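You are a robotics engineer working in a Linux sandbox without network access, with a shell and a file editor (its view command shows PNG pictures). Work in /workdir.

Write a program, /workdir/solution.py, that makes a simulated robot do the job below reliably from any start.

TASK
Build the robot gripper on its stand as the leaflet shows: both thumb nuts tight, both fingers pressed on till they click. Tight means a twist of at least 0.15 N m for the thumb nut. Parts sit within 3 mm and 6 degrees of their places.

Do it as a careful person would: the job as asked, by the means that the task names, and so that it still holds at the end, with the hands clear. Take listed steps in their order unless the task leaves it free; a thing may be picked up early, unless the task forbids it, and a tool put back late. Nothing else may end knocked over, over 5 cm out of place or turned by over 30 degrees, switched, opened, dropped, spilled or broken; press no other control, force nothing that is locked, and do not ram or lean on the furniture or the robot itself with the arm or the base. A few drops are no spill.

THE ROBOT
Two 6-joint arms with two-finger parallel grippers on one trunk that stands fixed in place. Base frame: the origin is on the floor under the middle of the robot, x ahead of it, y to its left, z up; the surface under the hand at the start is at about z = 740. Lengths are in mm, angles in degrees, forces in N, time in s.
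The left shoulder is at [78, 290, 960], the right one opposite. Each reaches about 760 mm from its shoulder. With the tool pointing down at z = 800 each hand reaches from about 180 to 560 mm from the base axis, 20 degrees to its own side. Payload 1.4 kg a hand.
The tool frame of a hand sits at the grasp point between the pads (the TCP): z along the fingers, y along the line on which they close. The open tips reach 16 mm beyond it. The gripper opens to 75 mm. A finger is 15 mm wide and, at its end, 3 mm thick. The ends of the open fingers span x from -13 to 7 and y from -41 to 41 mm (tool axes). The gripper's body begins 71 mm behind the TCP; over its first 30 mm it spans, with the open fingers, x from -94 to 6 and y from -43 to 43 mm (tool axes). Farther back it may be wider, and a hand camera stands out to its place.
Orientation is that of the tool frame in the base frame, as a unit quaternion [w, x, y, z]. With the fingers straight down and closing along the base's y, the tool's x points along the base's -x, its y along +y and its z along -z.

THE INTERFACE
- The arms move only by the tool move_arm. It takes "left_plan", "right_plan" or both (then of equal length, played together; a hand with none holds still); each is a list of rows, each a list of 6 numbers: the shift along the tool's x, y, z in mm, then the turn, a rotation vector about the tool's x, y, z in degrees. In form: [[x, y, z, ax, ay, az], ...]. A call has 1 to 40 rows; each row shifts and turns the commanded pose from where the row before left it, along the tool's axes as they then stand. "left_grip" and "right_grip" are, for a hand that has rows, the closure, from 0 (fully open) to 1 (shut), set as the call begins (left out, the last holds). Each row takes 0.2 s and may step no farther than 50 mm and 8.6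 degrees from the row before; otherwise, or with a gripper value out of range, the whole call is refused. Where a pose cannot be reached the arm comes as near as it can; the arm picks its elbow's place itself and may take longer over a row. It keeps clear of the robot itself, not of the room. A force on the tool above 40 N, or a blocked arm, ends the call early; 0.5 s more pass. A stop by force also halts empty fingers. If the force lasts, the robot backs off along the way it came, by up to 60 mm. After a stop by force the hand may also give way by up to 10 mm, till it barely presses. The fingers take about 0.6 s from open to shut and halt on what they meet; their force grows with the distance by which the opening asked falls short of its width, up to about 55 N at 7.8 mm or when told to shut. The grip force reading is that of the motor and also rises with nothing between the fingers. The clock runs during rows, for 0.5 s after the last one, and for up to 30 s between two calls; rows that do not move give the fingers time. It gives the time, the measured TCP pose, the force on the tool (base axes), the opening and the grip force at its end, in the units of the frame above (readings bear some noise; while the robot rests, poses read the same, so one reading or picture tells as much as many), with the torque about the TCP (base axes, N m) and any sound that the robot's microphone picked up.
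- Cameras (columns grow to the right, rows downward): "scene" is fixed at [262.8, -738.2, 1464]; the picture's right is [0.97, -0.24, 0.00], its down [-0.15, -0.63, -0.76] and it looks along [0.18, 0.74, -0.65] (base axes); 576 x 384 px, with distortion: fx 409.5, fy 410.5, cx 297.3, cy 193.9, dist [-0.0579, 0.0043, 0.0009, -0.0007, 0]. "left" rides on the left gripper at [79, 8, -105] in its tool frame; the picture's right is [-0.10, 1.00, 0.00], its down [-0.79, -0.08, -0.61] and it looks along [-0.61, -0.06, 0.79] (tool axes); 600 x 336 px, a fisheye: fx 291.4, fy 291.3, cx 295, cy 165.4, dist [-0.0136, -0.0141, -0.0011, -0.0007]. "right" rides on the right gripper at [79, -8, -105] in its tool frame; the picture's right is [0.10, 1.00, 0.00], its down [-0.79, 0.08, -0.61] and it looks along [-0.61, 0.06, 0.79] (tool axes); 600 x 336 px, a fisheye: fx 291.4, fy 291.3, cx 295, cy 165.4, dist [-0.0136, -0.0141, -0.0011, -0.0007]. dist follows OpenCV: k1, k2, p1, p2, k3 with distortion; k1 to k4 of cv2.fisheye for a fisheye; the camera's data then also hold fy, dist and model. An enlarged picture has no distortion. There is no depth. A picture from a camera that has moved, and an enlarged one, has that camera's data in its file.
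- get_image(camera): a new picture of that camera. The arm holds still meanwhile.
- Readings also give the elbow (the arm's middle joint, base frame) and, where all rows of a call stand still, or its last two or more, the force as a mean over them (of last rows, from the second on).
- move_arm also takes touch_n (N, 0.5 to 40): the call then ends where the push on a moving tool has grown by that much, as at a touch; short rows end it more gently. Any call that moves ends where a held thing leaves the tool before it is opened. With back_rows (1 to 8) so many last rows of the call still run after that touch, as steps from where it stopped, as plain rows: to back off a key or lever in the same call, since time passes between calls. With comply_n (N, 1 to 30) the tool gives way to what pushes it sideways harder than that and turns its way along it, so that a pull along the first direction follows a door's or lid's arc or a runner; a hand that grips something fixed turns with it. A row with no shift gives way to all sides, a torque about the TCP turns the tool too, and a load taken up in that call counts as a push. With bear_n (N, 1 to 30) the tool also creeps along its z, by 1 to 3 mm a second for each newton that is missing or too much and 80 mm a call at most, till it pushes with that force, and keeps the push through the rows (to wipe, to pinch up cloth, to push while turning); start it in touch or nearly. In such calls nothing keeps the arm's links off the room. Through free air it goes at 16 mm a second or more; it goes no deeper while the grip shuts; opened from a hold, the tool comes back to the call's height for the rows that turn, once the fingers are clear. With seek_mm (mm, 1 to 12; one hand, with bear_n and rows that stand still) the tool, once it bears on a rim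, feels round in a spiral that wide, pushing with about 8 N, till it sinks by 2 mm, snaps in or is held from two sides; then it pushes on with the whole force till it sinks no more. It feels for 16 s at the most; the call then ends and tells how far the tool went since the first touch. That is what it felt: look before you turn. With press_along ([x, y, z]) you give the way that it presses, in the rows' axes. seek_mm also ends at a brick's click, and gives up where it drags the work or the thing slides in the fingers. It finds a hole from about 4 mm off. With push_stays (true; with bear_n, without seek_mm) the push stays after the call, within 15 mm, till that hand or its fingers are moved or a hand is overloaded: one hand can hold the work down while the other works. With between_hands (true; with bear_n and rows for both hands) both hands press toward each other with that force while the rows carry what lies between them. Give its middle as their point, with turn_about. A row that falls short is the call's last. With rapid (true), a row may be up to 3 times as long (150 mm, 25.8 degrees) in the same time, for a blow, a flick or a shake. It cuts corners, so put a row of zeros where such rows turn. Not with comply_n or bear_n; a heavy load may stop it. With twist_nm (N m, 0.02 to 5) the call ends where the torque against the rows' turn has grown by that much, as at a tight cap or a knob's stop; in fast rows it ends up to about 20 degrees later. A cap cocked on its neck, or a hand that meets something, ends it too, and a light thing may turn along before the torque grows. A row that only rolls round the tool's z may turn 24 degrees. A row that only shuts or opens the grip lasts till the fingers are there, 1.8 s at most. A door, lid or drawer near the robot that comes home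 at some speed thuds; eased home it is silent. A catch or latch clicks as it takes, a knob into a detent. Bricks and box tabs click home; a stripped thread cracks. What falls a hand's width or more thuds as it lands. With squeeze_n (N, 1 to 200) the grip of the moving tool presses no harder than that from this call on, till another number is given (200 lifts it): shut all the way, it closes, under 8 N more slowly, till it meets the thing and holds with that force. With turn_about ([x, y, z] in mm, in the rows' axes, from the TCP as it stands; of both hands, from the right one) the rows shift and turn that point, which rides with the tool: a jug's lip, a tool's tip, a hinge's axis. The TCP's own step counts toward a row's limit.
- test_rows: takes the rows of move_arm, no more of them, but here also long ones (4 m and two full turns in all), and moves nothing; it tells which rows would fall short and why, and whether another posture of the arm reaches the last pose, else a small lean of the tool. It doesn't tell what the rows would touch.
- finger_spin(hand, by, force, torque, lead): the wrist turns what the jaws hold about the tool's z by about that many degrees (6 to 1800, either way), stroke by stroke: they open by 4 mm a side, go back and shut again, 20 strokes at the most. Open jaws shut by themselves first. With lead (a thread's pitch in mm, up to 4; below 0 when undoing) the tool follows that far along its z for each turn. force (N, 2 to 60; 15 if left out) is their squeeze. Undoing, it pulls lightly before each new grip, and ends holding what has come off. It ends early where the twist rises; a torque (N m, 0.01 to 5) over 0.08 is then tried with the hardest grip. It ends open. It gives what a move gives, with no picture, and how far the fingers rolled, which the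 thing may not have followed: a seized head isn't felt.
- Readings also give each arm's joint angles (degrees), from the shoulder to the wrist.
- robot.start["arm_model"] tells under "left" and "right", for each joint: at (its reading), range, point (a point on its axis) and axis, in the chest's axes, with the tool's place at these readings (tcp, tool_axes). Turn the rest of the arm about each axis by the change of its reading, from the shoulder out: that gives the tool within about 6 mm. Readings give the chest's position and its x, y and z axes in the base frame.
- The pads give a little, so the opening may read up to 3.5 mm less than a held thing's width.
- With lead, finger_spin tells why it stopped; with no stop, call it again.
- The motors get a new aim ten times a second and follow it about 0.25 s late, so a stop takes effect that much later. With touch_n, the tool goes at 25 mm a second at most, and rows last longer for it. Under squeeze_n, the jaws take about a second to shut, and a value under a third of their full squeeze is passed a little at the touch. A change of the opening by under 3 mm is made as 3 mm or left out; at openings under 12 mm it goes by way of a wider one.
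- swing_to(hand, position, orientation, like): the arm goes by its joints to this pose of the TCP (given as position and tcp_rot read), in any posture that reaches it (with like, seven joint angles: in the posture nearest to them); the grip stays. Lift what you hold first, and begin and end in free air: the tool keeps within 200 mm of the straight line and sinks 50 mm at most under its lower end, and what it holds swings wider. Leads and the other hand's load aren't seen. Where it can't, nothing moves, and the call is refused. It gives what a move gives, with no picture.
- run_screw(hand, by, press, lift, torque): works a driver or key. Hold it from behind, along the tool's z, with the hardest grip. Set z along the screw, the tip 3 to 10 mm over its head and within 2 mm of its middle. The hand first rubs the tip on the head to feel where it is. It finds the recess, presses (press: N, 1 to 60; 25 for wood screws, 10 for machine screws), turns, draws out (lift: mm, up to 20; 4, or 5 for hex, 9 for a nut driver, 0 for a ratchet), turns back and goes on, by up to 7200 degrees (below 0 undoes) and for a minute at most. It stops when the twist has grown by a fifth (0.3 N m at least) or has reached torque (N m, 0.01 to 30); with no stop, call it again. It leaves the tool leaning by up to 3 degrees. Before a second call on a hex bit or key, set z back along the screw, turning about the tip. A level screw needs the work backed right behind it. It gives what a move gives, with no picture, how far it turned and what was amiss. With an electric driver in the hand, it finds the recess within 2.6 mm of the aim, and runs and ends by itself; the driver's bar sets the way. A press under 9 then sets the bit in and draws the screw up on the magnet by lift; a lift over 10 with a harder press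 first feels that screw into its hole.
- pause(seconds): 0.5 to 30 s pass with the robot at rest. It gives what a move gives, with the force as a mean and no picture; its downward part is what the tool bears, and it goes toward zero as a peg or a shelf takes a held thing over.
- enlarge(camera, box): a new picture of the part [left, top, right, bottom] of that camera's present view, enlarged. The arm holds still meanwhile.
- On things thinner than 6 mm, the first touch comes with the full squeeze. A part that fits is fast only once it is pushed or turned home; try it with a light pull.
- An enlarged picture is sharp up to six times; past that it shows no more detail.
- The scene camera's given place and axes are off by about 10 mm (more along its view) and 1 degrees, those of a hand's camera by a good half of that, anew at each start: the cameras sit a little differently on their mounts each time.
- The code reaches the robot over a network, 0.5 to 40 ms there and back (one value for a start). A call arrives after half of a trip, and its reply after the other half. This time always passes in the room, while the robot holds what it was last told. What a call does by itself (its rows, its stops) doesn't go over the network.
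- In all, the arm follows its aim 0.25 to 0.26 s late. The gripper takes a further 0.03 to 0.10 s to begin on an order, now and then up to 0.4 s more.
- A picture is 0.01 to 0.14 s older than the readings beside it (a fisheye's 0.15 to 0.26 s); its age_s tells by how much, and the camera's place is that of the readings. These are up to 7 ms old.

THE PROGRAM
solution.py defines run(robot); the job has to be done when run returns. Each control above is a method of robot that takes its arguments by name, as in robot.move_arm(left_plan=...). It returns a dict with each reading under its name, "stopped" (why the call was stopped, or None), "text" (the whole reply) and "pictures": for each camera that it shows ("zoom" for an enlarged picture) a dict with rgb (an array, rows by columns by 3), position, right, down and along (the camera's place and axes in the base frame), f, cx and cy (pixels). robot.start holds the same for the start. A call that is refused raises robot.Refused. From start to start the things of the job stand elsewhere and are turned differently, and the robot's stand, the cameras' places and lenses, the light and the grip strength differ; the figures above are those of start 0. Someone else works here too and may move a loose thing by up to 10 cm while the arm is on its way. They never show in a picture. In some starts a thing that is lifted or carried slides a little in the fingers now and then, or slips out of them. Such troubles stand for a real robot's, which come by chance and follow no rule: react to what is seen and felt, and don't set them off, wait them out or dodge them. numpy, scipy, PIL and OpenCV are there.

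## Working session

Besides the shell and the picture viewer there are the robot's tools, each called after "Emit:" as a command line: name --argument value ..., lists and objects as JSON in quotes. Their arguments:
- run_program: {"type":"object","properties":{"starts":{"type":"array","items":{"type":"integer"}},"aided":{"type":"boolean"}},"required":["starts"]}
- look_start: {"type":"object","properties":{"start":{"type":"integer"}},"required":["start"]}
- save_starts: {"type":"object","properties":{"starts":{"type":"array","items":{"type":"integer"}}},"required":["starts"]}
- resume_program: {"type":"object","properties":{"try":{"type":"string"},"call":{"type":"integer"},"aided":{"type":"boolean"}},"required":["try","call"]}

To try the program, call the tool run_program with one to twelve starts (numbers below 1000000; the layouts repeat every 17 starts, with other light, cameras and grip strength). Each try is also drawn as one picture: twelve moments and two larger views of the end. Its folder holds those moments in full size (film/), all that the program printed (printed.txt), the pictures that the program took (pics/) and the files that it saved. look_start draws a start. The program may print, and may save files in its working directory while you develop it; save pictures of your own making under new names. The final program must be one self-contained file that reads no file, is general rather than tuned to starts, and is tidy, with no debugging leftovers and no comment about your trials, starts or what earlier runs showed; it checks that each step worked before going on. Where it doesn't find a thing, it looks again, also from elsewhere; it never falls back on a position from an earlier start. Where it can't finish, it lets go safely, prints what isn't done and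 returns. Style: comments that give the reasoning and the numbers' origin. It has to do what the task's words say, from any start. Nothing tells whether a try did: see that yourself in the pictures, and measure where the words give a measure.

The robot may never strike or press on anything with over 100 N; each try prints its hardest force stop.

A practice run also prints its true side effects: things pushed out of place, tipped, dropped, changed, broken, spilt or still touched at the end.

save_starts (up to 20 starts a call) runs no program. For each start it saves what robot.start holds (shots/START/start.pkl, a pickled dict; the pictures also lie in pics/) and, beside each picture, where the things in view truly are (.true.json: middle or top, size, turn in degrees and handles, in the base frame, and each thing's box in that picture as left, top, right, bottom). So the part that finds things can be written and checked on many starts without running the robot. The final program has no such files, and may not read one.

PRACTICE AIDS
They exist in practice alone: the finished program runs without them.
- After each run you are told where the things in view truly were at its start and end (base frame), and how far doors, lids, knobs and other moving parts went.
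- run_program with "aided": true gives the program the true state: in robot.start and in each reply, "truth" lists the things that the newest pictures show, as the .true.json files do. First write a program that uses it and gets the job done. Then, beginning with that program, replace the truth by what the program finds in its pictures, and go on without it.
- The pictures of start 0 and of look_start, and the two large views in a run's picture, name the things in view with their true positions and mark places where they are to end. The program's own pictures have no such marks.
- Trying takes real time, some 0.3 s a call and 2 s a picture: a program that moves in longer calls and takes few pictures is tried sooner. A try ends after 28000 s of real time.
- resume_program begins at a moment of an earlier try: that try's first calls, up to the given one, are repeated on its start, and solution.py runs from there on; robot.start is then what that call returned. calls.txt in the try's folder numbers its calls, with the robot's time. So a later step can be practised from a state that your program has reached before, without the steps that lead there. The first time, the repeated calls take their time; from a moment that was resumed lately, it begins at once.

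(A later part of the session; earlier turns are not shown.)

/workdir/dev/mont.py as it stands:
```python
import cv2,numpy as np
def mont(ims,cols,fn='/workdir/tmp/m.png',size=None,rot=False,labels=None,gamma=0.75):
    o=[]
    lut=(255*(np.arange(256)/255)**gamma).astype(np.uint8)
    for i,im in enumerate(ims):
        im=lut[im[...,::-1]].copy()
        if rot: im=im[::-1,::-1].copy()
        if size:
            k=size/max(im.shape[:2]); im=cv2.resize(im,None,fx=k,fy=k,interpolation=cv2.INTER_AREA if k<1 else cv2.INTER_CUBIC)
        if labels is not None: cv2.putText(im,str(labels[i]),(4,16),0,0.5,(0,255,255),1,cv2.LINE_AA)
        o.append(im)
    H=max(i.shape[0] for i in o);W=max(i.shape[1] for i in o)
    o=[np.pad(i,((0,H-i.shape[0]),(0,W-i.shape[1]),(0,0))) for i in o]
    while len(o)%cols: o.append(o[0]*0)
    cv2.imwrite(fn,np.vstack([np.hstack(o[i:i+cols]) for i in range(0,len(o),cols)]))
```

```bash
cd /workdir; cat src/k_screw.py src/l_main.py src/devlog.py dev/devrun.py dev/wrap.py dev/ck.py dev/rs.sh dev/lg.sh dev/kv.py
```

```text
from j_work import *


# ----------------------------------------------------------------------------------------------
# Running a thumb nut down. Most studs lie beyond the reach of an upright hand, so the hand leans
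# and swings round the stud, stroke by stroke.
# ----------------------------------------------------------------------------------------------

NUT_OPENING = 35.0  # leaves 6 mm on each side of the head for the swing back
SWING_STEP = 6.0  # degrees
PITCH = 1.0  # mm a turn
TWIST = 0.3  # N m: the task asks for 0.15, and the joints' friction blurs the reading by about 0.1


class Screwer(Fitter):
    def best_swing(self, thing, seat):
        """The arm, and the tool's poses in the nut's frame, of the longest clockwise swing that is free."""
        tried, best = [], (0.0, None, None)
        for arm, slant in product(self.arms, range(-45, 46, 5)):
            R = rot_y(180 + slant)
            holds = poses(spin(2, -np.arange(0, 720, SWING_STEP)), (0, 0, 0)) @ pose(R, 14 * Z - R @ PINCH)
            margins = [arm.margin(arm.chain.joints(shift(0, 0, up) @ seat @ holds)) for up in (-6, 0, 25)]
            tried.append((arm, holds, np.min(margins, 0) > 5, 1 - abs(slant) / 150))
        for arm, holds, usable, worth in sorted(tried, key=lambda t: -t[3] * len(longest_run(t[2]))):
            run = longest_run(usable)
            if len(run) * worth <= best[0]:
                break
            tools = shift(0, 0, -6) @ seat @ holds[run]
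            run = run[longest_run([self.hand_gap(T, NUT_OPENING, [thing]) > 2.5
                                   and self.link_gap(arm, arm.chain.joints(T)) > 8 for T in tools])]
            best = max(best, (len(run) * worth, arm, holds[run]), key=lambda b: b[0])
        if best[0] < 8:
            raise Stuck("no hand can turn the thumb nut")
        LOG('swing', best[1].side, SWING_STEP * (len(best[2]) - 1), 180 - lean(best[2][0]))  # dev
        return best[1:]

    def stroke(self, arm, tools, hard):
        """Grip at the first of some tool poses, swing through them, and let go. The end of a hard stroke
        is slow, as the robot feels a twist only then; tells whether that twist came to TWIST."""
        path, tight = arm.chain.joints(tools), False
        quick = path[-8 if hard else -1::-3][::-1]
        arm.follow(np.vstack([np.tile(path[0], (4, 1)), quick]), 0, free=False, rapid=True, squeeze_n=200 if hard else 22)
        if hard and arm.relax():
            arm.follow(path[-7:], rest=0, free=False, twist_nm=TWIST)
            tight = "torque" in (arm.reply["stopped"] or "")
        LOG('  stroke', hard, tight, arm.width, arm.moment[2], arm.read[5])  # dev
        arm.relax(opening=NUT_OPENING)
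        if arm.lost_aim:
            arm.find_aim()
        return tight

    def tighten(self, step):
        """Run a nut down with a light grip, watching its height. Then turn it with the hardest grip until
        the robot has twice felt the twist. The jaws slip at about 0.5 N m, which does the thread no harm."""
        thing, seat = self.placed[step], step.seat(self)
        thing.pose = seat @ shift(0, 0, self.offset(thing, step)[1][2])
        arm, holds = self.best_swing(thing, seat)
        cameras = [arm] + self.post_watcher(arm, seat @ holds[::3], thing, thing.pose)
        self.travel(arm, arm.chain.joints(shift(0, 0, 25) @ seat @ holds[0]), NUT_OPENING, rest=0)
        descent = PITCH * SWING_STEP * (len(holds) - 1) / 360
        felt, expected = 0, np.inf
        for _ in range(9):
            arm.find_aim()
            self.observe(cameras, thing, step, 0.4)
            height = self.offset(thing, step)[1][2] + step.thread
            LOG(' nut at', height, expected)  # dev
            hard = height < 1.0 or height > expected + 0.6 or felt > 0
            for _ in range(int(max(2.2 if hard else min(height - 0.2, 2.2), 1.01 * descent) / descent)):
                thing.pose = seat @ shift(0, 0, max(height, 0) - step.thread)
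                self.swing_back(arm, thing.pose @ holds)
                felt = felt + 1 if self.stroke(arm, thing.pose @ holds, hard) else 0
                expected = height = height - descent * (felt == 0)
                if felt >= 2 and height < 2:
                    thing.pose = seat @ shift(0, 0, -step.thread)
                    return self.retreat(arm)
        self.retreat(arm)
        raise Stuck("a thumb nut won't get tight")

    def swing_back(self, arm, tools):
        """Bring the open hand to the first of the poses of a swing, by way of those in between."""
        now = norm((tools[:, :3, :3] - arm.tool()[:3, :3]).reshape(-1, 9)).argmin()
        if now > 3:
            arm.follow(arm.chain.joints(tools[:now - 2:3][::-1]), free=False, rapid=True)
        else:
            arm.glide(tools[0], 9)


def longest_run(flags):
    """The indices of the longest stretch of true flags."""
    edges = np.flatnonzero(np.diff(np.r_[0, flags, 0])).reshape(-1, 2)
    return np.arange(*max(edges, key=lambda e: e[1] - e[0], default=(0, 0)))
from k_screw import *


# ----------------------------------------------------------------------------------------------
# The whole job: the steps in their order, and what to do when one of them goes wrong.
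# ----------------------------------------------------------------------------------------------

class Builder(Screwer):
    def __init__(self, robot):
        super().__init__(robot)
        self.done = []

    def search(self, kind, step=None):
        """Look for a part: in its seat if it went missing there, then round its last place, then everywhere."""
        places, near = self.tiles(35), self.last_seen
        self.last_seen = None
        if near is not None:
            if step and norm((near - step.seat(self)[:3, 3])[:2]) < 40 + kind.model.radius and self.fell_in(step):
                return
            spot = np.r_[near[:2], self.table]
            ring = [spot + rot_z(a) @ [130, 0, 0] for a in (0, 180, 90, 270)]
            places = [spot] + [p for p in ring if self.walls[1].depth(p + [0, 0, 5]) > 0 and p[0] > 180] + sorted(places, key=lambda p: norm(p - spot))
        if not self.survey(places, None, [kind]) and not self.survey(self.tiles(-25), None, [kind]):
            raise Stuck("the %s is nowhere to be seen" % kind.name)

    def fell_in(self, step):
        """Whether a part that went missing over its seat is to be seen in it or on its rim."""
        thing = Thing(step.kind, step.seat(self))
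        cameras = self.watch_with_both(thing)
        self.things.append(thing)
        try:
            self.check_seat(cameras, thing, step, step.rim, 0.3)
        except Halt:
            pass
        self.last_seen = None
        return thing in self.things

    def watch_with_both(self, thing):
        """Point both cameras at a part of the assembly, from different sides."""
        first, second = sorted(self.arms, key=lambda arm: norm(thing.middle() - arm.chain.foot))
        if not self.look_at(first, thing.middle(), 60, (230, 330), (35, 60)):
            raise Halt("no view of the %s" % thing.kind.name)
        return [first] + self.post_watcher(first, [first.tool()], thing, thing.pose)

    def recover(self):
        """Get both hands free, and know their places again."""
        for arm in self.arms:
            if arm.lost_aim:
                arm.find_aim()
            if arm.held:
                self.check_hold(arm)
            elif arm.opening < 1:
                arm.relax(opening=arm.width + 14)
            if self.gap(arm, arm.joints(), alone=True) < 10:
                self.lift(arm, 25) if arm.held else self.retreat(arm)
            arm.forget_fix()

    def leg(self, thing, step):
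        """Take the next leg of a part's way; tells whether it has arrived. A grip that fails is shunned."""
        h, site = self.plan(thing, step, self.shunned)
        part, _, opening = site.choice(h)
        arm, carried = site.arm, site.arm.held is not None
        try:
            if not carried:
                self.fetch(thing, h, site)
            elif site.step:
                self.fit_part(arm, step, part, opening)
            else:
                self.set_down(arm, part, opening)
        except Halt:
            self.shunned.append((arm, site.holds.tools[h], bool(site.step)))
            raise
        for hand in self.arms:
            hand.forget_fix()
        return carried and site.step is step

    def pick(self, kind, step):
        """The part in hand, or else the loose one of a kind that is nearest to the seat."""
        held = [arm.held[0] for arm in self.arms if arm.held]
        return (held + sorted(self.loose(kind), key=lambda t: norm(t.middle() - step.seat(self)[:3, 3])))[0]

    def bring(self, kind, step=None, thing=None):
        """Bring a part of a kind to its seat, or a given one to a free spot, whatever happens on the way."""
        self.shunned, trouble = [], None
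        for _ in range(24):
            try:
                if trouble:
                    trouble = self.recover()
                if self.last_seen is not None or sum(t.kind is kind and not t.built for t in self.things) == 0:
                    self.search(kind, step)
                if step in self.placed or (not step and thing not in self.things):
                    return
                thing = self.pick(kind, step) if step else thing
                if self.leg(thing, step):
                    return
            except Stuck:
                if not (step and thing and self.make_room(thing)):
                    raise
            except (Halt, self.robot.Refused) as halt:
                LOG('HALT', halt)  # dev
                trouble = halt
        raise Stuck(str(trouble or "the %s never got to its place" % kind.name))

    def make_room(self, thing):
        """Move the nearest loose neighbour of a part that no grip can get at."""
        near = [t for t in self.standing([thing]) if t.kind and not t.built and t.kind not in (BOARD, MAST, COVER)
                and norm(t.middle() - thing.middle()) < 130 + t.model.radius]
        if near and thing in self.standing():
            neighbour = min(near, key=lambda t: norm(t.middle() - thing.middle()) - t.model.radius)
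            self.bring(neighbour.kind, thing=neighbour)
            return True
        return False

    def fasten(self, step):
        for attempt in range(4):
            try:
                return self.tighten(step)
            except (Halt, self.robot.Refused) as halt:
                LOG('HALT', halt)  # dev
                if attempt == 3:
                    raise
                self.recover()

    def set_aside(self):
        """Take loose parts away from the stand while they can still be reached."""
        for thing in self.walled_in():
            try:
                self.bring(thing.kind, thing=thing)
            except Stuck:
                self.let_go()

    def build(self):
        for arm in self.arms:
            arm.find_aim()
        self.find_all()
        self.set_aside()
        for step in STEPS:
            self.bring(step.kind, step)
            if step.thread:
                self.fasten(step)
            self.done.append(step)

    def final_check(self):
        pass

    def let_go(self):
        """Put a part that is still in hand on the table."""
        for arm in self.arms:
            for _ in range(3):
                try:
                    self.recover()
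                    if arm.held:
                        self.leg(arm.held[0], None)
                except (Halt, self.robot.Refused):
                    continue

    def withdraw(self):
        """Leave everything standing, with both hands empty and far from it."""
        self.let_go()
        for arm in self.arms + self.arms[:1]:
            self.park(arm)


def run(robot):
    builder = Builder(robot)
    try:
        builder.build()
    except (Halt, robot.Refused) as halt:
        print("Stopped:", halt)
    finally:
        builder.withdraw()
        left = [step.kind.name for step in STEPS if step not in builder.done]
        print("Not done: " + ", ".join(left) if left else "The gripper is built.")
import numpy as np, pickle, os
np.set_printoptions(precision=2,suppress=True,linewidth=200)
class S: f=None; t=0; n=0; k=0
def fmt(x):
    if isinstance(x,(float,np.floating)): return '%.2f'%x
    if isinstance(x,(list,tuple)): return '['+' '.join(fmt(v) for v in x)+']'
    return str(x)
def LOG(*a):
    if S.f: print('%4d %6.1f'%(S.n,S.t),*[fmt(x) for x in a],file=S.f,flush=True)
def KEEP(name,picture,solids):
    """store a picture with its fitted models for later viewing"""
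    if not S.f: return
    import cv2, ck
    S.k+=1; os.makedirs('k',exist_ok=True)
    d=dict(jpg=cv2.imencode('.jpg',picture.rgb[...,::-1],[1,95])[1],f=picture.f,centre=picture.centre,pose=picture.pose,grey=picture.grey,width=picture.arm.width,mount=picture.arm.mount(),solids=solids)
    ck.dump(d,'k/%04d_%d_%s.pkl'%(S.n,S.k,name.replace(' ','_')))
def DATA(name,**k):
    if S.f: pickle.dump((name,S.n,S.t,k),open('data.pkl','ab'))
from wrap import *
from l_main import *
import json
def snap(c):
    c.table=c.stand.pose[2,3]-FEET
    for t in c.things[1:]:
        rests=[shift(0,0,18)] if t.kind is COVER else [shift(0,0,5.7)] if t.kind in (BOARD,MAST) else t.kind.rests if t.kind else [np.eye(4)]
        r=max(rests,key=lambda r:r[2,:3]@t.pose[2,:3]); W=pose(rot_z(heading(t.pose@inv(r))))@r
        t.pose=shift(*(t.middle()-apply(W,t.model.middle))[:2],c.table)@W
def setup(robot):
    cfg=json.load(open('/workdir/dev/cfg.json'))
    r=Counted(robot)
    if cfg.get('resume'):
        S.n,c=ck.load(cfg['resume'],r)
        c.__class__=Builder
        for k,v in dict(placed={},shunned=[],last_seen=None).items(): c.__dict__.setdefault(k,v)
        c.__dict__.setdefault('done',list(c.placed))
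        for t in c.things: t.likely=max(t.likely,SURE)
        if 'found' in cfg['resume']: snap(c)
        for a in c.arms: a.__dict__.setdefault('snapped',False); a.__dict__.setdefault('fixed',False); a.__dict__.setdefault('span',0); a.__dict__.setdefault('kick',np.tile([0.12,0,0,-0.1,-0.05,0],(2,1)))
    else:
        c=Builder(r)
        for a in c.arms: a.find_aim()
        c.find_all(); checkpoint(c,'found')
    return c,cfg
def run(robot):
    c=None
    try:
        c,cfg=setup(robot)
        if not c.placed: c.set_aside(); checkpoint(c,'0')
        for k,step in enumerate(STEPS[:cfg['until']]):
            if step not in c.done:
                c.bring(step.kind,step)
                if step.thread: c.fasten(step)
                c.done.append(step)
                checkpoint(c,str(k+1))
        if cfg['until']>=17: c.final_check(); c.withdraw()
    except Exception: LOG(traceback.format_exc())
    print('done',len(c.done) if c else None)
import sys,time,json,traceback; sys.path[:0]=['/workdir/src','/workdir/dev']
from devlog import *
import ck
class Counted:
    """counts the calls and keeps the robot's time for the log"""
    def __init__(s,r,n=0): s.r=r; s.start=r.start; s.Refused=r.Refused; S.n=n; S.f=open('log.txt','w'); s.truth=r.start.get('truth')
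    def __getattr__(s,name):
        f=getattr(s.r,name)
        def g(**k):
            S.n+=1
            out=f(**k); S.t=out.get('t',S.t)
            if out.get('truth'): s.truth=out['truth']
            if out.get('stopped'): LOG('STOP',name,out['stopped'])
            extra=[l for l in out.get('text','').split('\n') if not l.startswith(('t:','left_','right_','chest ','stopped:','left joints allow','right joints allow'))]
            if extra and name!='enlarge': LOG('TEXT',extra)
            return out
        return g
def checkpoint(c,name):
    ck.dump((S.n,c),'ck_%s.pkl'%name,c.robot); LOG('checkpoint',name,'cpu',time.process_time())
"""pickling that keeps the identity of module-level kinds and models"""
import pickle, sys
def table():
    import d_shapes as D
    t={}
    for n,v in vars(D).items():
        if isinstance(v,D.Kind) and n.isupper(): t[n]=v; t.setdefault(n+'.model',v.model)
        elif isinstance(v,D.Model) and n.isupper(): t[n]=v
    G=sys.modules.get('i_grasp')
    for k,st in enumerate(G.STEPS if G else ()): t['step%d'%k]=st
    return t
def dump(obj,fn,robot=None):
    import d_shapes as D
    ids={id(v):k for k,v in reversed(list(table().items()))}
    class P(pickle.Pickler):
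        def persistent_id(self,o):
            if robot is not None and o is robot: return 'robot'
            return ids.get(id(o))
    with open(fn,'wb') as f: P(f).dump(obj)
def load(fn,robot=None):
    t=table(); t['robot']=robot
    class U(pickle.Unpickler):
        def persistent_load(self,k): return t[k]
    with open(fn,'rb') as f: return U(f).load()
# usage: rs.sh run ckname until  -> sets cfg, prints the call number
cd /workdir; echo "{\"resume\":\"/workdir/runs/$1/ck_$2.pkl\",\"until\":$3}" > dev/cfg.json; grep "checkpoint $2 " runs/$1/log.txt
# lg.sh run [from] [to] [grep -v pattern]
f=$(ls -d /workdir/runs/$1*/ | head -1)log.txt
awk -v a=${2:-0} -v b=${3:-99999} '($1+0>=a && $1+0<=b) || $1+0==0' $f | grep -v -E "${4:-ZZZZ}" | sed -E 's/ +/ /g; s/\[ /[/g; s/-?0\. ( |\])/0\1/g; s/\. /  /g; s/ +/ /g; s/ \]/]/g; s/^ //' | cut -c1-230
"""kv.py run pattern-or-numbers... [size=] [cols=] [raw] -> tmp/m.png of kept pictures with overlays"""
import sys; sys.path[:0]=['/workdir/src','/workdir/dev']
from viz import *
from i_grasp import *
import ck,glob,os
def loadk(f):
    d=ck.load(f); p=Picture.__new__(Picture); p.rgb=cv2.imdecode(d['jpg'],1)[...,::-1].copy(); p.f=d['f']; p.centre=d['centre']; p.size=np.array(p.rgb.shape[1::-1]); p.pose=d['pose']; p.grey=d['grey']
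    p.hand=(hand_model(round(d['width'],1)),inv(d['mount'])); return p,d['solids']
if __name__=='__main__':
    o=dict(a.split('=') for a in sys.argv[2:] if '=' in a); run=glob.glob('/workdir/runs/'+sys.argv[1]+'*')[0]
    fs=sorted(glob.glob(run+'/k/*.pkl'),key=lambda f:int(os.path.basename(f).split('_')[1]))
    sel=[]
    for a in sys.argv[2:]:
        if '=' in a: continue
        if a[0].isdigit():
            lo,hi=(a.split('-')*2)[:2]; sel+=[f for f in fs if int(lo)<=int(os.path.basename(f)[:4])<=int(hi)]
        else: sel+=[f for f in fs if a in os.path.basename(f)]
    size=int(o.get('size',400)); ims=[]
    for f in sel:
        p,solids=loadk(f); k=size/p.size.max()
        ims.append(overlay(p,[] if o.get('raw') else solids,k,gamma=1))
    mont(ims,int(o.get('cols',3)),labels=[os.path.basename(f)[:-4] for f in sel]); print(len(ims))
```

```bash
cd /workdir; sh dev/lg.sh 039 790 1000 'nudge|gate|TEXT .stopped|blob|review' | head -90; ls runs/039_start25/k | tail -70 | tr '\n' ' '; cat dev/viz.py; sed -n 1,83p dev/pm.py | head -40
```

```text
792 1181.0 observe [fing:245/0.74 stand:75/0.47 rack:43/0.45 fing:103/0.72 thum:107/0.02 cove:216/0.76 deck:24/0.25 rack:34/0.73 fing:210/0.67 rack:32/0.58 pini:19/0.60 fing:225/0.66 thum:16/0.90 thum:82/0.01 cove:295/0.87 deck:14
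792 1181.0 guesses [0.63]
792 1181.0 SEATED finger [0.12 -0.18 -0.4 1.35 0.34 -0.81] 0.63
792 1181.0 checkpoint 13 cpu 30.64
792 1181.0 plan finger pad@[425, -443, 751]/0.78 2.00 [[r [425 -443.] 23 20 0.20] [r seat 23 21 1.80]]
795 1185.9 hover 0.00 [14.94 -3.11 0.61 -0.01 -0.03 0.15]
795 1185.9 HALT the finger pad is not where it was
797 1188.4 plan finger pad@[210, -439, 751]/0.80 13.49 [[r [210 -439.] 23 40 5.15] [r seat 23 41 7.08]]
800 1194.2 hover 0.88 [0.65 -0.88 -1.49 0.24 -1.05 -0.11]
802 1196.3 at grip 0.65 [-0.27 0.47 1.71 0.12 0.54 0.12]
803 1199.2 shut 21.40 23.00 31.60
805 1201.0 in hand 0.77 [-2.2 0 3.73 0.77 -2.95 -0.23] 21.40
805 1201.0 plan finger pad@[211, -439, 751]/0.80 6.09 [[r seat 23 43 6.09]]
806 1203.9 watcher True 3458 200 270.65 0.00 0.14
808 1211.7 watcher True 3458 200 278.60 0.00 0.11
810 1212.5 in hand 0.85 [-1.69 0.33 3.06 -0.4 2.11 -0.18] 21.40
811 1212.5 observe [fing:105/0.94 stand:145/0.80 fing:133/0.80 moto:27/0.61 pini:56/0.43 fing:89/0.79 thum:56/0.64 cove:182/0.72] [0.2 0.4 0.5 -0.4 -0 -0.3 -0.3 0 0.5 -0.1 -0.1 -0.1 -0.2 0.8 -0 -0.6 0 0]
815 1215.0 observe [fing:100/0.91 stand:189/0.76 fing:124/0.93 moto:22/0.63 rack:16/0.57 pini:49/0.40 fing:69/0.79 thum:93/0.52 cove:212/0.75 deck:25/0.59 fing:141/0.27 fing:204/0.80 fing:158/0.81 thum:60/0.01] [0.2 -0.6 -0.5 -0.1
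824 1223.6 observe [fing:104/0.91 stand:199/0.73 fing:108/0.90 moto:36/0.47 pini:55/0.36 fing:79/0.77 thum:97/0.52 cove:221/0.76 fing:139/0.20 fing:174/0.77 fing:195/0.81 thum:63/0.00] [-0 0.1 0.3 -0 0.1 -0 -1.3 0.3 -0.4 0 0 -0 0.
826 1226.9 dip to 10 [-0.4 -0.68 10.25 0.14 -0.04 -0.13] [-0.9 -0.6 2.2]
827 1228.3 dip to -2.00 [4.98 1.52 4.49 0.82 -1.57 0] [-0.1 -0.6 3.9]
829 1228.3 observe [fing:107/0.83 stand:215/0.76 fing:77/0.93 moto:36/0.40 pini:59/0.34 fing:97/0.69 thum:110/0.45 cove:280/0.74 rack:19/0.84 fing:116/0.21 fing:168/0.83 fing:223/0.23 thum:66/0.01 cove:35/0.50] [-0.4 -0.4 -0.2 0 0
829 1228.3 down [4.61 1.39 3.86 0.36 0.24 -1.35]
834 1232.7 observe [fing:105/0.89 stand:209/0.73 fing:73/0.90 moto:27/0.45 rack:24/0.07 pini:52/0.46 fing:100/0.60 thum:112/0.43 cove:273/0.77 deck:51/0.84 fing:115/0.23 fing:163/0.82 fing:225/0.18 thum:64/0.00 cove:43/0.55] [0.6 
834 1232.7 pressed 6 False [7 1.61 2.12 0.46 0.34 -1.47]
839 1236.6 observe [fing:110/0.89 stand:223/0.82 fing:114/0.59 moto:36/0.48 pini:61/0.35 fing:70/0.68 thum:102/0.51 cove:245/0.74 fing:141/0.24 fing:149/0.16 fing:174/0.81 thum:65/0.00 cove:62/0.60] [-0.5 -0.1 0.1 -0.1 -0 0 -0.4 -
839 1236.6 pressed 12 False [0.28 0.48 -2.5 1.35 0 -0.49]
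844 1241.0 observe [fing:125/0.28 stand:130/0.74 fing:103/0.67 moto:21/0.50 rack:92/0.11 pini:74/0.33 fing:84/0.53 thum:117/0.41 cove:353/0.76 deck:45/0.75 fing:153/0.33 fing:179/0.17 fing:183/0.27 thum:65/0.01 cove:52/0.60] [1 1.
844 1241.0 guesses [0.25]
844 1241.0 SEATED finger pad [0.01 -0.41 -1.66 3.77 3.17 -1.74] 0.25
844 1241.0 HALT the finger pad doesn't sit right
844 1241.0 plan finger pad@[415, -24, 906]/0.80 4.51 [[l [414 -23.] 23 28 2.39] [l seat 23 32 2.12]]
848 1249.5 hover 0.67 [-3.23 -4.37 -4.48 0.53 -0.47 -0.15]
850 1251.6 at grip 0.77 [-1.05 -0.15 -1.05 -0.13 0.04 -0.05]
851 1254.3 shut 22.40 23.00 31.30
853 1256.2 in hand 0.67 [0.22 -0.32 0.06 1.74 -0.52 0.28] 22.40
853 1256.2 plan finger pad@[420, -27, 906]/0.80 2.60 [[l seat 23 31 2.60]]
854 1259.8 watcher True 3206 200 392.92 0.17 -0.33
856 1263.9 watcher True 3273 200 421.73 0.20 -0.20
858 1264.7 in hand 0.70 [-0.12 -0.1 0.23 0.17 0.35 0.34] 22.40
859 1264.7 observe [fing:130/0.71 fing:58/0.09 fing:178/0.21 cove:82/0.67 rack:25/0.63] [0.2 -1.3 0.3 0.4 0 0.1 -0 -0 0 0 -0 0 -0.1 0.5 -0.2 -0.3 0.1 0.4]
863 1267.1 observe [fing:143/0.70 fing:54/0.20 fing:172/0.24 cove:95/0.66 rack:34/0.43 fing:35/0.02 fing:170/0.38 pini:36/0.78 fing:207/0.19 thum:68/0.87 cove:61/0.82] [-0.8 -0.6 0.4 0 0 -0 -1.9 -0.8 1.4 0.3 -0.1 0.2 0 0 -0.1 0.2 
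870 1273.3 observe [fing:145/0.68 fing:58/0.15 fing:151/0.26 cove:88/0.62 deck:29/0.40 rack:25/0.61 fing:36/0.07 fing:186/0.35 rack:17/0.21 pini:35/0.80 fing:208/0.22 thum:79/0.83 cove:156/0.91 deck:20/0.76] [0.8 0.1 -0.3 0 -0 0 -
871 1275.5 dip to 10 [0.87 0.43 17.52 -0.6 -0.73 0.25] [5.4 -2.3 4.2]
873 1275.5 observe [fing:154/0.65 fing:77/0.12 fing:114/0.27 cove:63/0.67 deck:23/0.72 fing:42/0.07 fing:196/0.35 rack:27/0.18 pini:35/0.81 fing:186/0.25 thum:79/0.83 cove:174/0.90 deck:26/0.77] [0.1 0 0.2 0 -0 -0 -0.1 0 -0.2 0 0 
873 1275.5 down [1.72 0.65 17.84 -0.52 -0.71 -0.42]
876 1277.2 observe [fing:145/0.68 fing:57/0.15 fing:150/0.27 cove:75/0.67 rack:24/0.45 fing:48/0.18 fing:186/0.34 rack:23/0.20 pini:38/0.75 fing:208/0.24 thum:80/0.84 cove:160/0.89 deck:21/0.76] [-0.2 0 -0.7 0 -0 -0 -0.1 0 -0.2 -0
879 1278.8 observe [fing:147/0.69 fing:66/0.08 fing:136/0.34 cove:72/0.60 rack:28/0.52 fing:47/0.16 fing:191/0.34 rack:25/0.24 pini:36/0.75 fing:205/0.26 thum:81/0.84 cove:166/0.87 deck:23/0.76] [-0 -0.3 0.2 -0.1 0 -0 -0.1 0 -0.1 
887 1286.0 observe [fing:147/0.68 fing:61/0.12 fing:132/0.25 cove:65/0.62 rack:21/0.38 fing:48/0.14 fing:199/0.34 rack:18/0.20 pini:34/0.83 fing:207/0.58 thum:82/0.82 cove:152/0.89 deck:21/0.76] [-0.7 -0.6 1 0 0 -0.1 -0.4 0.1 -0.5
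891 1288.7 observe [fing:142/0.69 fing:61/0.08 fing:160/0.19 cove:93/0.66 deck:32/0.64 rack:21/0.67 fing:34/0.06 fing:207/0.34 pini:34/0.79 fing:210/0.61 thum:83/0.86 cove:119/0.89] [1 0.8 -0.7 0 -0 0 -0.3 -0.1 -0.1 -0 0 0 -0 -0 0
893 1292.0 dip to 10 [1.2 -1.01 17.06 -0.51 -0.67 0.09] [6.5 -2.7 2.7]
895 1292.0 observe [fing:154/0.68 fing:63/0.07 fing:114/0.24 cove:86/0.66 rack:25/0.38 fing:46/0.18 fing:212/0.34 rack:16/0.02 pini:35/0.79 fing:185/0.63 thum:80/0.84 cove:183/0.86 deck:27/0.75] [-0.2 -0.2 0 0 0 -0 -0 0 -0.2 0 0 -
895 1292.0 down [1.01 -0.9 17.07 -0.23 -0.85 0.05]
898 1293.7 observe [fing:142/0.68 fing:57/0.08 fing:168/0.19 cove:100/0.69 rack:27/0.52 fing:48/0.11 fing:212/0.35 pini:32/0.83 fing:210/0.61 thum:82/0.87 cove:122/0.86 deck:16/0.77] [0 0.3 -0.7 0 0 0 -0 0 -0.1 -0 0 0 -0 -0 0.1 -0
902 1296.4 observe [fing:145/0.70 fing:78/0.07 fing:145/0.21 cove:98/0.66 deck:34/0.80 rack:30/0.50 fing:41/0.08 fing:212/0.33 pini:35/0.78 fing:208/0.61 thum:83/0.86 cove:147/0.87 deck:20/0.76] [0.5 -0.3 0.3 -0 0 -0 -0.3 -0.1 0.1
905 1300.8 dip to 10 [1.65 -1.28 15.63 -0.24 -0.43 0.41] [2.3 -0.2 6.6]
907 1300.8 observe [fing:156/0.69 fing:62/0.09 fing:115/0.21 cove:94/0.59 rack:27/0.57 fing:46/0.18 fing:211/0.34 rack:20/0.03 pini:36/0.80 fing:182/0.64 thum:79/0.83 cove:186/0.87 deck:28/0.76] [-0.2 -0 0.4 -0 0 -0 0.1 0.1 -0.3 -
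907 1300.8 down [1.45 -0.32 16.15 0.01 0.14 0.43]
910 1302.5 observe [fing:144/0.67 fing:59/0.08 fing:154/0.18 cove:99/0.63 rack:34/0.35 fing:44/0.14 fing:212/0.36 pini:32/0.82 fing:209/0.62 thum:83/0.87 cove:128/0.86 deck:16/0.77] [-0.4 0.4 -0.2 0 0 -0 0.1 0 -0.2 -0 0 0 -0.1 -0 
914 1305.2 observe [fing:144/0.69 fing:57/0.09 fing:168/0.19 cove:100/0.63 deck:35/0.79 rack:24/0.58 fing:46/0.11 fing:212/0.36 pini:32/0.82 fing:208/0.62 thum:82/0.88 cove:128/0.86 deck:17/0.77] [0.6 0.3 -0.2 0 -0 0 0 0 -0.1 -0 0
916 1308.5 dip to 10 [1.34 -1.17 16.58 -0.35 -0.51 0.22] [5.2 -4.5 4]
918 1308.5 observe [fing:154/0.66 fing:64/0.07 fing:109/0.23 cove:87/0.63 rack:35/0.36 fing:48/0.17 fing:211/0.34 rack:24/0.13 pini:35/0.83 fing:183/0.65 thum:79/0.85 cove:190/0.86 deck:30/0.76] [-0.7 -0.8 0.8 -0 0 -0.1 0 0.1 -0.1
918 1308.5 down [1.06 -1.56 17.02 -0.41 -0.41 0.26]
921 1310.4 observe [fing:143/0.67 fing:60/0.08 fing:158/0.18 cove:100/0.68 rack:28/0.49 fing:47/0.23 fing:212/0.36 pini:32/0.86 fing:208/0.63 thum:82/0.88 cove:129/0.87 deck:17/0.77] [-0.3 0.1 -0.8 0 0 -0 0 0 -0.1 -0 0 0 -0.1 -0 0
932 1321.3 observe [fing:146/0.68 fing:61/0.09 fing:153/0.18 cove:99/0.70 rack:26/0.51 fing:46/0.19 fing:212/0.35 pini:32/0.83 fing:208/0.62 thum:82/0.88 cove:131/0.87 deck:17/0.76] [0.4 -0.2 0.4 0 0 -0 -0 0.1 -0.2 -0 0 0 0.1 -0 -
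934 1324.5 dip to 10 [0.75 -1.47 16.51 -0.49 -0.72 0.09] [5 -4.2 3.3]
936 1324.5 observe [fing:153/0.70 fing:63/0.05 fing:113/0.23 cove:84/0.62 rack:25/0.57 fing:46/0.18 fing:212/0.35 rack:23/0.00 pini:36/0.78 fing:181/0.65 thum:82/0.84 cove:177/0.87 deck:26/0.75] [-0.2 -0.4 0.2 0 0 -0 0 0 -0 0 0 -0
936 1324.5 down [0.68 -1.75 16.49 -0.87 -0.34 -0.05]
939 1326.1 observe [fing:145/0.69 fing:59/0.04 fing:148/0.19 cove:94/0.64 rack:26/0.52 fing:46/0.18 fing:212/0.36 pini:33/0.82 fing:208/0.63 thum:82/0.88 cove:134/0.86 deck:18/0.76] [-0.3 0.3 -0.4 0 0 -0 0 -0 -0.1 -0 0 0 0.1 0 -0.
943 1328.8 observe [fing:145/0.70 fing:89/0.14 fing:150/0.20 cove:93/0.64 deck:34/0.85 rack:23/0.58 fing:36/0.10 fing:212/0.35 pini:33/0.80 fing:205/0.63 thum:82/0.88 cove:133/0.87 deck:18/0.77] [1.1 0.1 -0 0 0 0 0 0 -0 -0 0 0 -0.
945 1332.2 dip to 10 [2.39 -1.64 15.5 -0.47 -0.73 0.05] [0.4 0.7 4.9]
947 1332.2 observe [fing:156/0.72 fing:66/0.04 fing:113/0.23 cove:83/0.66 rack:34/0.41 fing:46/0.19 fing:212/0.34 rack:18/0.05 pini:35/0.82 fing:182/0.65 thum:80/0.84 cove:193/0.86 deck:30/0.76] [-0.6 -0.4 0.7 -0 0 -0 0.1 0.1 -0.1
947 1332.2 down [1.75 -1.68 16.33 -0.79 -0.55 0.24]
949 1335.5 HALT the finger pad won't go in
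949 1335.5 plan finger pad@[414, -31, 922]/0.80 9.16 [[l seat 23 27 9.16]]
950 1337.7 watcher True 3314 200 398.60 0.25 -0.05
952 1341.2 watcher True 3296 200 404.09 0.45 -0.02
954 1341.9 in hand 0.67 [0.03 -0.02 0.04 -0.18 0.02 -0.1] 22.40
955 1341.9 observe [fing:134/0.68 fing:73/0.05 fing:168/0.19 cove:99/0.76 deck:24/0.93 rack:22/0.57] [0.1 -0.7 -0.5 0.1 -0.1 0.1 -0.1 -0 0.2 0.3 -0.2 0.1 0.2 0.5 -0.1 0.7 0.5 0.1]
959 1344.3 observe [fing:145/0.67 fing:59/0.06 fing:156/0.18 cove:103/0.67 rack:26/0.22 fing:36/0.28 fing:211/0.43 pini:47/0.64 fing:205/0.65 thum:76/0.87 cove:146/0.90 deck:20/0.71] [-0.6 0.1 0.2 0 0 -0 -0.4 0.1 0.7 -0.1 0.1 0.2 
972 1357.5 observe [fing:145/0.70 fing:58/0.04 fing:163/0.19 cove:105/0.64 rack:25/0.47 fing:26/0.00 fing:206/0.44 rack:17/0.25 pini:43/0.72 fing:204/0.63 thum:87/0.79 cove:169/0.88 deck:25/0.74] [-0.3 -0.3 0.1 -0 0 -0 -0.7 0 -1 -
974 1360.8 dip to 10 [-0.11 -1.8 16.86 -0.62 -0.52 -0.17] [6.4 -5.7 2.7]
976 1360.8 observe [fing:155/0.63 fing:63/0.09 fing:114/0.22 cove:81/0.67 rack:26/0.34 fing:33/0.00 fing:209/0.43 rack:27/0.20 pini:43/0.67 fing:184/0.66 thum:86/0.83 cove:206/0.87 deck:32/0.74] [-0.5 0.6 -0 0 0 -0.1 -0.1 0 -0.2 -
976 1360.8 down [-0.3 -0.74 16.77 -0.35 -0.27 0.21]
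979 1362.7 observe [fing:145/0.66 fing:56/0.10 fing:143/0.18 cove:91/0.65 deck:32/0.83 rack:24/0.61 fing:30/0.00 fing:208/0.43 pini:46/0.69 fing:210/0.66 thum:83/0.84 cove:160/0.89 deck:21/0.72] [0.6 -0.8 -0.1 -0 -0 0 -0.1 0 -0.1 
985 1367.7 observe [fing:150/0.65 fing:74/0.14 fing:151/0.25 cove:97/0.60 deck:24/0.95 rack:24/0.62 fing:30/0.00 fing:209/0.43 rack:19/0.25 pini:40/0.79 fing:203/0.66 thum:86/0.82 cove:177/0.89 deck:24/0.74] [0.3 -0.5 -0.5 -0.1 -0
987 1371.0 dip to 10 [0.49 -2.1 15.66 -0.56 -0.31 0.06] [5.4 -4.3 1.4]
989 1371.0 observe [fing:154/0.67 fing:65/0.08 fing:110/0.23 cove:81/0.62 rack:19/0.57 fing:39/0.16 fing:208/0.42 rack:26/0.21 pini:47/0.60 fing:180/0.64 thum:86/0.83 cove:211/0.88 deck:36/0.75] [-0.4 0.2 0.1 0 0 -0 0 0 -0.2 -0 0 
989 1371.0 down [-0.15 -2.24 15.87 -1.12 0.06 0.04]
994 1375.4 observe [fing:154/0.69 fing:66/0.10 fing:114/0.21 cove:77/0.59 deck:30/0.93 rack:19/0.56 fing:31/0.12 fing:208/0.42 rack:26/0.29 pini:47/0.60 fing:182/0.64 thum:86/0.82 cove:212/0.88 deck:36/0.77] [0.8 0.7 -0.1 -0 -0 0 
0994_114_observe_finger_pad.pkl 0999_115_observe_finger_pad.pkl 0999_116_observe_finger_pad.pkl 1004_117_observe_finger_pad.pkl 1004_118_observe_finger_pad.pkl 1009_119_observe_finger_pad.pkl 1009_120_observe_finger_pad.pkl 1015_121_observe_finger_pad.pkl 1015_122_observe_finger_pad.pkl 1021_123_locate_finger_pad.pkl 1023_124_locate_finger_pad.pkl 1025_125_locate_finger_pad.pkl 1027_126_locate_finger_pad.pkl 1030_127_hand_finger_pad.pkl 1032_128_hand_finger_pad.pkl 1039_129_locate_finger_pad.pkl 1041_130_locate_finger_pad.pkl 1043_131_locate_finger_pad.pkl 1045_132_locate_finger_pad.pkl 1048_133_hand_finger_pad.pkl 1053_134_hand_finger_pad.pkl 1054_135_observe_finger_pad.pkl 1058_136_observe_finger_pad.pkl 1058_137_observe_finger_pad.pkl 1065_138_observe_finger_pad.pkl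 1065_139_observe_finger_pad.pkl 1070_140_observe_finger_pad.pkl 1070_141_observe_finger_pad.pkl 1073_142_observe_finger_pad.pkl 1073_143_observe_finger_pad.pkl 1079_144_observe_finger_pad.pkl 1079_145_observe_finger_pad.pkl 1083_146_observe_finger_pad.pkl 1083_147_observe_finger_pad.pkl 1086_148_observe_finger_pad.pkl 1086_149_observe_finger_pad.pkl 1091_150_observe_finger_pad.pkl 1091_151_observe_finger_pad.pkl 1094_152_observe_finger_pad.pkl 1094_153_observe_finger_pad.pkl 1097_154_observe_finger_pad.pkl 1097_155_observe_finger_pad.pkl 1115_156_observe_finger_pad.pkl 1115_157_observe_finger_pad.pkl 1118_158_observe_finger_pad.pkl 1118_159_observe_finger_pad.pkl 1135_160_observe_finger_pad.pkl 1135_161_observe_finger_pad.pkl 1138_162_observe_finger_pad.pkl 1138_163_observe_finger_pad.pkl 1156_164_observe_finger_pad.pkl 1156_165_observe_finger_pad.pkl 1163_166_hand_finger_pad.pkl 1164_167_observe_finger_pad.pkl 1166_168_observe_finger_pad.pkl 1166_169_observe_finger_pad.pkl 1176_170_observe_finger_pad.pkl 1176_171_observe_finger_pad.pkl 1185_172_observe_finger_pad.pkl 1185_173_observe_finger_pad.pkl 1190_174_observe_finger_pad.pkl 1190_175_observe_finger_pad.pkl 1195_176_observe_finger_pad.pkl 1195_177_observe_finger_pad.pkl 1200_178_observe_finger_pad.pkl 1200_179_observe_finger_pad.pkl 1205_180_observe_finger_pad.pkl 1205_181_observe_finger_pad.pkl 1210_182_observe_finger_pad.pkl 1210_183_observe_finger_pad.pkl import sys; sys.path[:0]=['/workdir/src','/workdir/dev']
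from b_fit import *
from mont import mont
import pickle
np.set_printoptions(precision=2,suppress=True,linewidth=170)
def overlay(pic,items,k=1,crop=False,gamma=0.75,others=()):
    lut=(255*(np.arange(256)/255)**gamma).astype(np.uint8)
    im=lut[pic.rgb]; off=np.zeros(2)
    if crop:
        px=np.vstack([pic.pixels(apply(T,m.corners)) for m,T in items[:1]]); c=(px.min(0)+px.max(0))/2; h=(px.max(0)-px.min(0)).max()/2*1.1+8
        k=crop/(2*h); off=c-h
    size=(crop,crop) if crop else tuple(int(v*k) for v in pic.size)
    im=cv2.warpAffine(im,np.array([[k,0,-off[0]*k],[0,k,-off[1]*k]]),size,flags=cv2.INTER_CUBIC)
    for j,(m,T) in enumerate(items):
        if not any(p.drawn for p in m.pieces): continue
        P,N=visible_edges(pic,m,T,[it for i,it in enumerate(items) if i!=j]+list(others),spacing=7/k)
        for p in (pic.pixels(apply(T,P))-off)*k:
            cv2.circle(im,(int(p[0]*16),int(p[1]*16)),12,[(255,0,0),(0,255,0),(0,255,255),(255,0,255)][j%4],-1,cv2.LINE_AA,4)
    return im
def dimfit(build,dims,free,pics,Ts,iters=4,reach=(6,4,3,3),sig=1.0,args=None,keep=None,group=None):
    """joint fit of model dimensions and one pose per picture"""
    dims=dict(dims); Ts=list(Ts); group=group or list(range(len(pics)))
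    for it in range(iters):
        rch=reach[min(it,len(reach)-1)]; cache={}
        A=[];O=[];B=[]
        for i,(p,T) in enumerate(zip(pics,Ts)):
            key=args[i] if args else ()
            if key not in cache: cache[key]=build(dims,*key),[build({**dims,f:dims[f]+0.03},*key) for f in free]
            m,ms=cache[key]
            P,N=visible_edges(p,m,T,(),3.0)
            if keep is not None: kk=keep(P); P,N=P[kk],N[kk]
            px=p.pixels(apply(T,P)); eye=inv(T)[:3,3]
            J=np.zeros((len(P),len(free)+6*len(pics)))
            for k in range(6):
                J[:,len(free)+6*group[i]+k]=((p.pixels(apply(T@delta(1e-3*np.eye(6)[k]),P))-px)*N).sum(1)/1e-3
            from scipy.spatial import cKDTree
            for k,m2 in enumerate(ms):
                P2,A2=m2.lines(eye); d,j=cKDTree(P2).query(P); dv=P2[j]-P; dv-=A2[j]*(dv*A2[j]).sum(1)[:,None]
                dv[norm(dv)>0.08]=0
                J[:,k]=((p.pixels(apply(T,P+dv))-px)*N).sum(1)/0.03
            o,b=edge_marks(p,px,N,rch); A.append(J);O.append(o);B.append(b)
        A=np.vstack(A);O=np.vstack(O);B=np.vstack(B); x=np.zeros(A.shape[1])
        pr=np.diag(np.r_[np.full(len(free),sig**-2),np.tile([.01]*3+[.1]*3,len(pics))])
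        for w in np.repeat(np.geomspace(rch/2,0.8,4),3):
            W=B*np.exp(-.5*((O-(A@x)[:,None])/w)**2); t=W.sum(1); aim=(W*O).sum(1)/np.maximum(t,1e-9); tr=.1*t/(t+.15)/w**2
            H=A.T@(A*tr[:,None])+pr; x=np.linalg.solve(H,A.T@(tr*aim))
        for k,f in enumerate(free): dims[f]+=x[k]
        Ts=[T@delta(x[len(free)+6*group[i]:][:6]) for i,T in enumerate(Ts)]
    sd=np.sqrt(np.diag(np.linalg.inv(H)))
    print(' '.join(f'{f}={dims[f]:.2f}({sd[k]:.2f})' for k,f in enumerate(free)))
    return dims,Ts
from viz import *
class G:
    def __init__(s,d): s.__dict__.update(d)
STAND=dict(pu=75,pv=45,pz=6,ou=65,ov=35,orr=4.5,oz=8.5,pr=26,zb0=28,zb=34,bu=72,bv=28,tu=68.5,tv=24.5,zs=37,zs0=35.8,tt=1.2,su=62,sr=3,zt0=114.5,zt=116,st=1.8,zth=105,
  ro=19,ri=15.8,zr=47,cu=32,co=10.8,ci=8.6,zc=45,xu=-32,xw=4.5,xl=20.8,xiw=1.6,xil=17.8,zx=47,mv=-58,mw=11.6,mi=7.7,zm=44,za=30,za0=27,aw=11.6)
def stand(d):
    g=G(d)
    P=[block(g.pu,g.pv,(0,g.pz),'blue'),Rod(0,0,g.pr,g.pz,g.zb0,'steel'),block(g.bu,g.bv,(g.zb0,g.zb),'steel'),block(g.tu,g.tv,(g.zb,g.zs0),'steel'),block(g.tu,g.tv,(g.zs0,g.zs),'steel',g.tt),
       Rod(0,0,g.ro,g.zs,g.zr,'steel'),Rod(g.cu,0,g.co,g.zs,g.zc,'black'),block((g.xu-g.xw,g.xu+g.xw),g.xl,(g.zs,g.zx),'black'),
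       block(g.mw,(g.mv-g.mw,g.mv+g.mw),(g.za,g.zm),'steel'),block(g.mw,(g.mv-g.mw,-g.bv+3),(g.za0,g.za),'steel')]
    P+=[Rod(a*g.ou,b*g.ov,g.orr,g.pz,g.oz,'steel') for a in(-1,1) for b in(-1,1)]
    for a in(-1,1): P+=[Rod(a*g.su,0,g.sr,g.zs,g.zth,'steel'),Rod(a*g.su,0,g.sr,g.zth,g.zt0,'bright'),Rod(a*g.su,0,g.sr,g.zt0,g.zt,'bright',g.st)]
    H=[Rod(0,0,g.ri,g.zs,g.zr),Rod(g.cu,0,g.ci,g.zs,g.zc),block((g.xu-g.xiw,g.xu+g.xiw),g.xil,(g.zs,g.zx)),block(g.mi,(g.mv-g.mi,g.mv+g.mi),(g.za,g.zm))]
    return Model(P,H)
STAND=dict(pu=74.92,pv=44.91,pz=5.8,ou=64.2,ov=35.1,orr=4.7,oz=9.12,pr=25.55,zb0=27.05,zb=34,bu=72,bv=27.96,tu=68.55,tv=24.5,zs=37.69,zs0=36.2,tt=1.58,su=61.14,sr=2.92,zt0=114.15,zt=115.53,st=1.95,zth=102.92,
  ro=19.02,ri=15.56,zr=47.66,cu=32.06,co=10.87,ci=8.54,zc=45.5,xu=-32.06,xw=4.18,xl=20.45,xiw=1.55,xil=17.67,zx=48.4,mv=-58.13,mw=11.57,mi=7.81,zm=44.28,za=30.3,za0=26.5)
STAND={k:v/1.002 for k,v in STAND.items()}
JAW=dict(zt=16,xf=6.5,xa=-5,ta=2.2,zb=-9,xb=-27,tb=6.5,tb2=6.5,zc=-47,xc=-63,tc=22,tc2=21,yi=0,xf2=6.5)
def jaws(d,w):
    g=G(d); P=[]
    for s in(-1,1):
        y=lambda t:s*(w/2+g.yi+t)
        xfb=g.xf+(g.xf2-g.xf)*(g.zt-g.zb)/(g.zt-g.zc)
        A=[(g.xf,y(0),g.zt),(g.xa,y(0),g.zt),(g.xf,y(g.ta),g.zt),(g.xa,y(g.ta),g.zt)]
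        B=[(xfb,y(0),g.zb),(g.xb,y(0),g.zb),(xfb,y(g.tb),g.zb),(g.xb,y(g.tb2),g.zb)]
        C=[(g.xf2,y(0),g.zc),(g.xc,y(0),g.zc),(g.xf2,y(g.tc),g.zc),(g.xc,y(g.tc2),g.zc)]
        P+=[Hull(A+B,'jaw'),Hull(B+C,'jaw')]
    return Model(P)
JAW=dict(zt=16,xf=6.5,xa=-5.5,ta=2.6,zb=-13,xb=-29,tb=7.5,tb2=7.5,zc=-47,xc=-56,tc=20,tc2=20,yi=0,yc=3.3,xf2=6.5,yx=0)
def jaws(d,w):
    g=G(d); P=[]
    for s in(-1,1):
        y=lambda t:s*(w/2+t)
        k=(g.zt-g.zb)/(g.zt-g.zc); xfb=g.xf+(g.xf2-g.xf)*k; yb=g.yi+(g.yc-g.yi)*k; u=lambda x:g.yx*(g.xf-x)/60
        A=[(g.xf,y(g.yi),g.zt),(g.xa,y(g.yi+u(g.xa)),g.zt),(g.xf,y(g.ta),g.zt),(g.xa,y(g.ta),g.zt)]
        B=[(xfb,y(yb),g.zb),(g.xb,y(yb+u(g.xb)),g.zb),(xfb,y(g.tb),g.zb),(g.xb,y(g.tb2),g.zb)]
        C=[(g.xf2,y(g.yc),g.zc),(g.xc,y(g.yc+u(g.xc)),g.zc),(g.xf2,y(g.tc),g.zc),(g.xc,y(g.tc2),g.zc)]
        P+=[Hull(A+B,'jaw'),Hull(B+C,'jaw')]
    return Model(P)
JAW=dict(zt=16,xf=6.5,xa=-5.45,ta=2.8,zb=-10.7,xb=-30,tb=7.53,tb2=7.4,zc=-47,xc=-60.9,tc=22.6,tc2=23,yi=0,yc=4.43,xf2=6.5,yx=-1.55)
```

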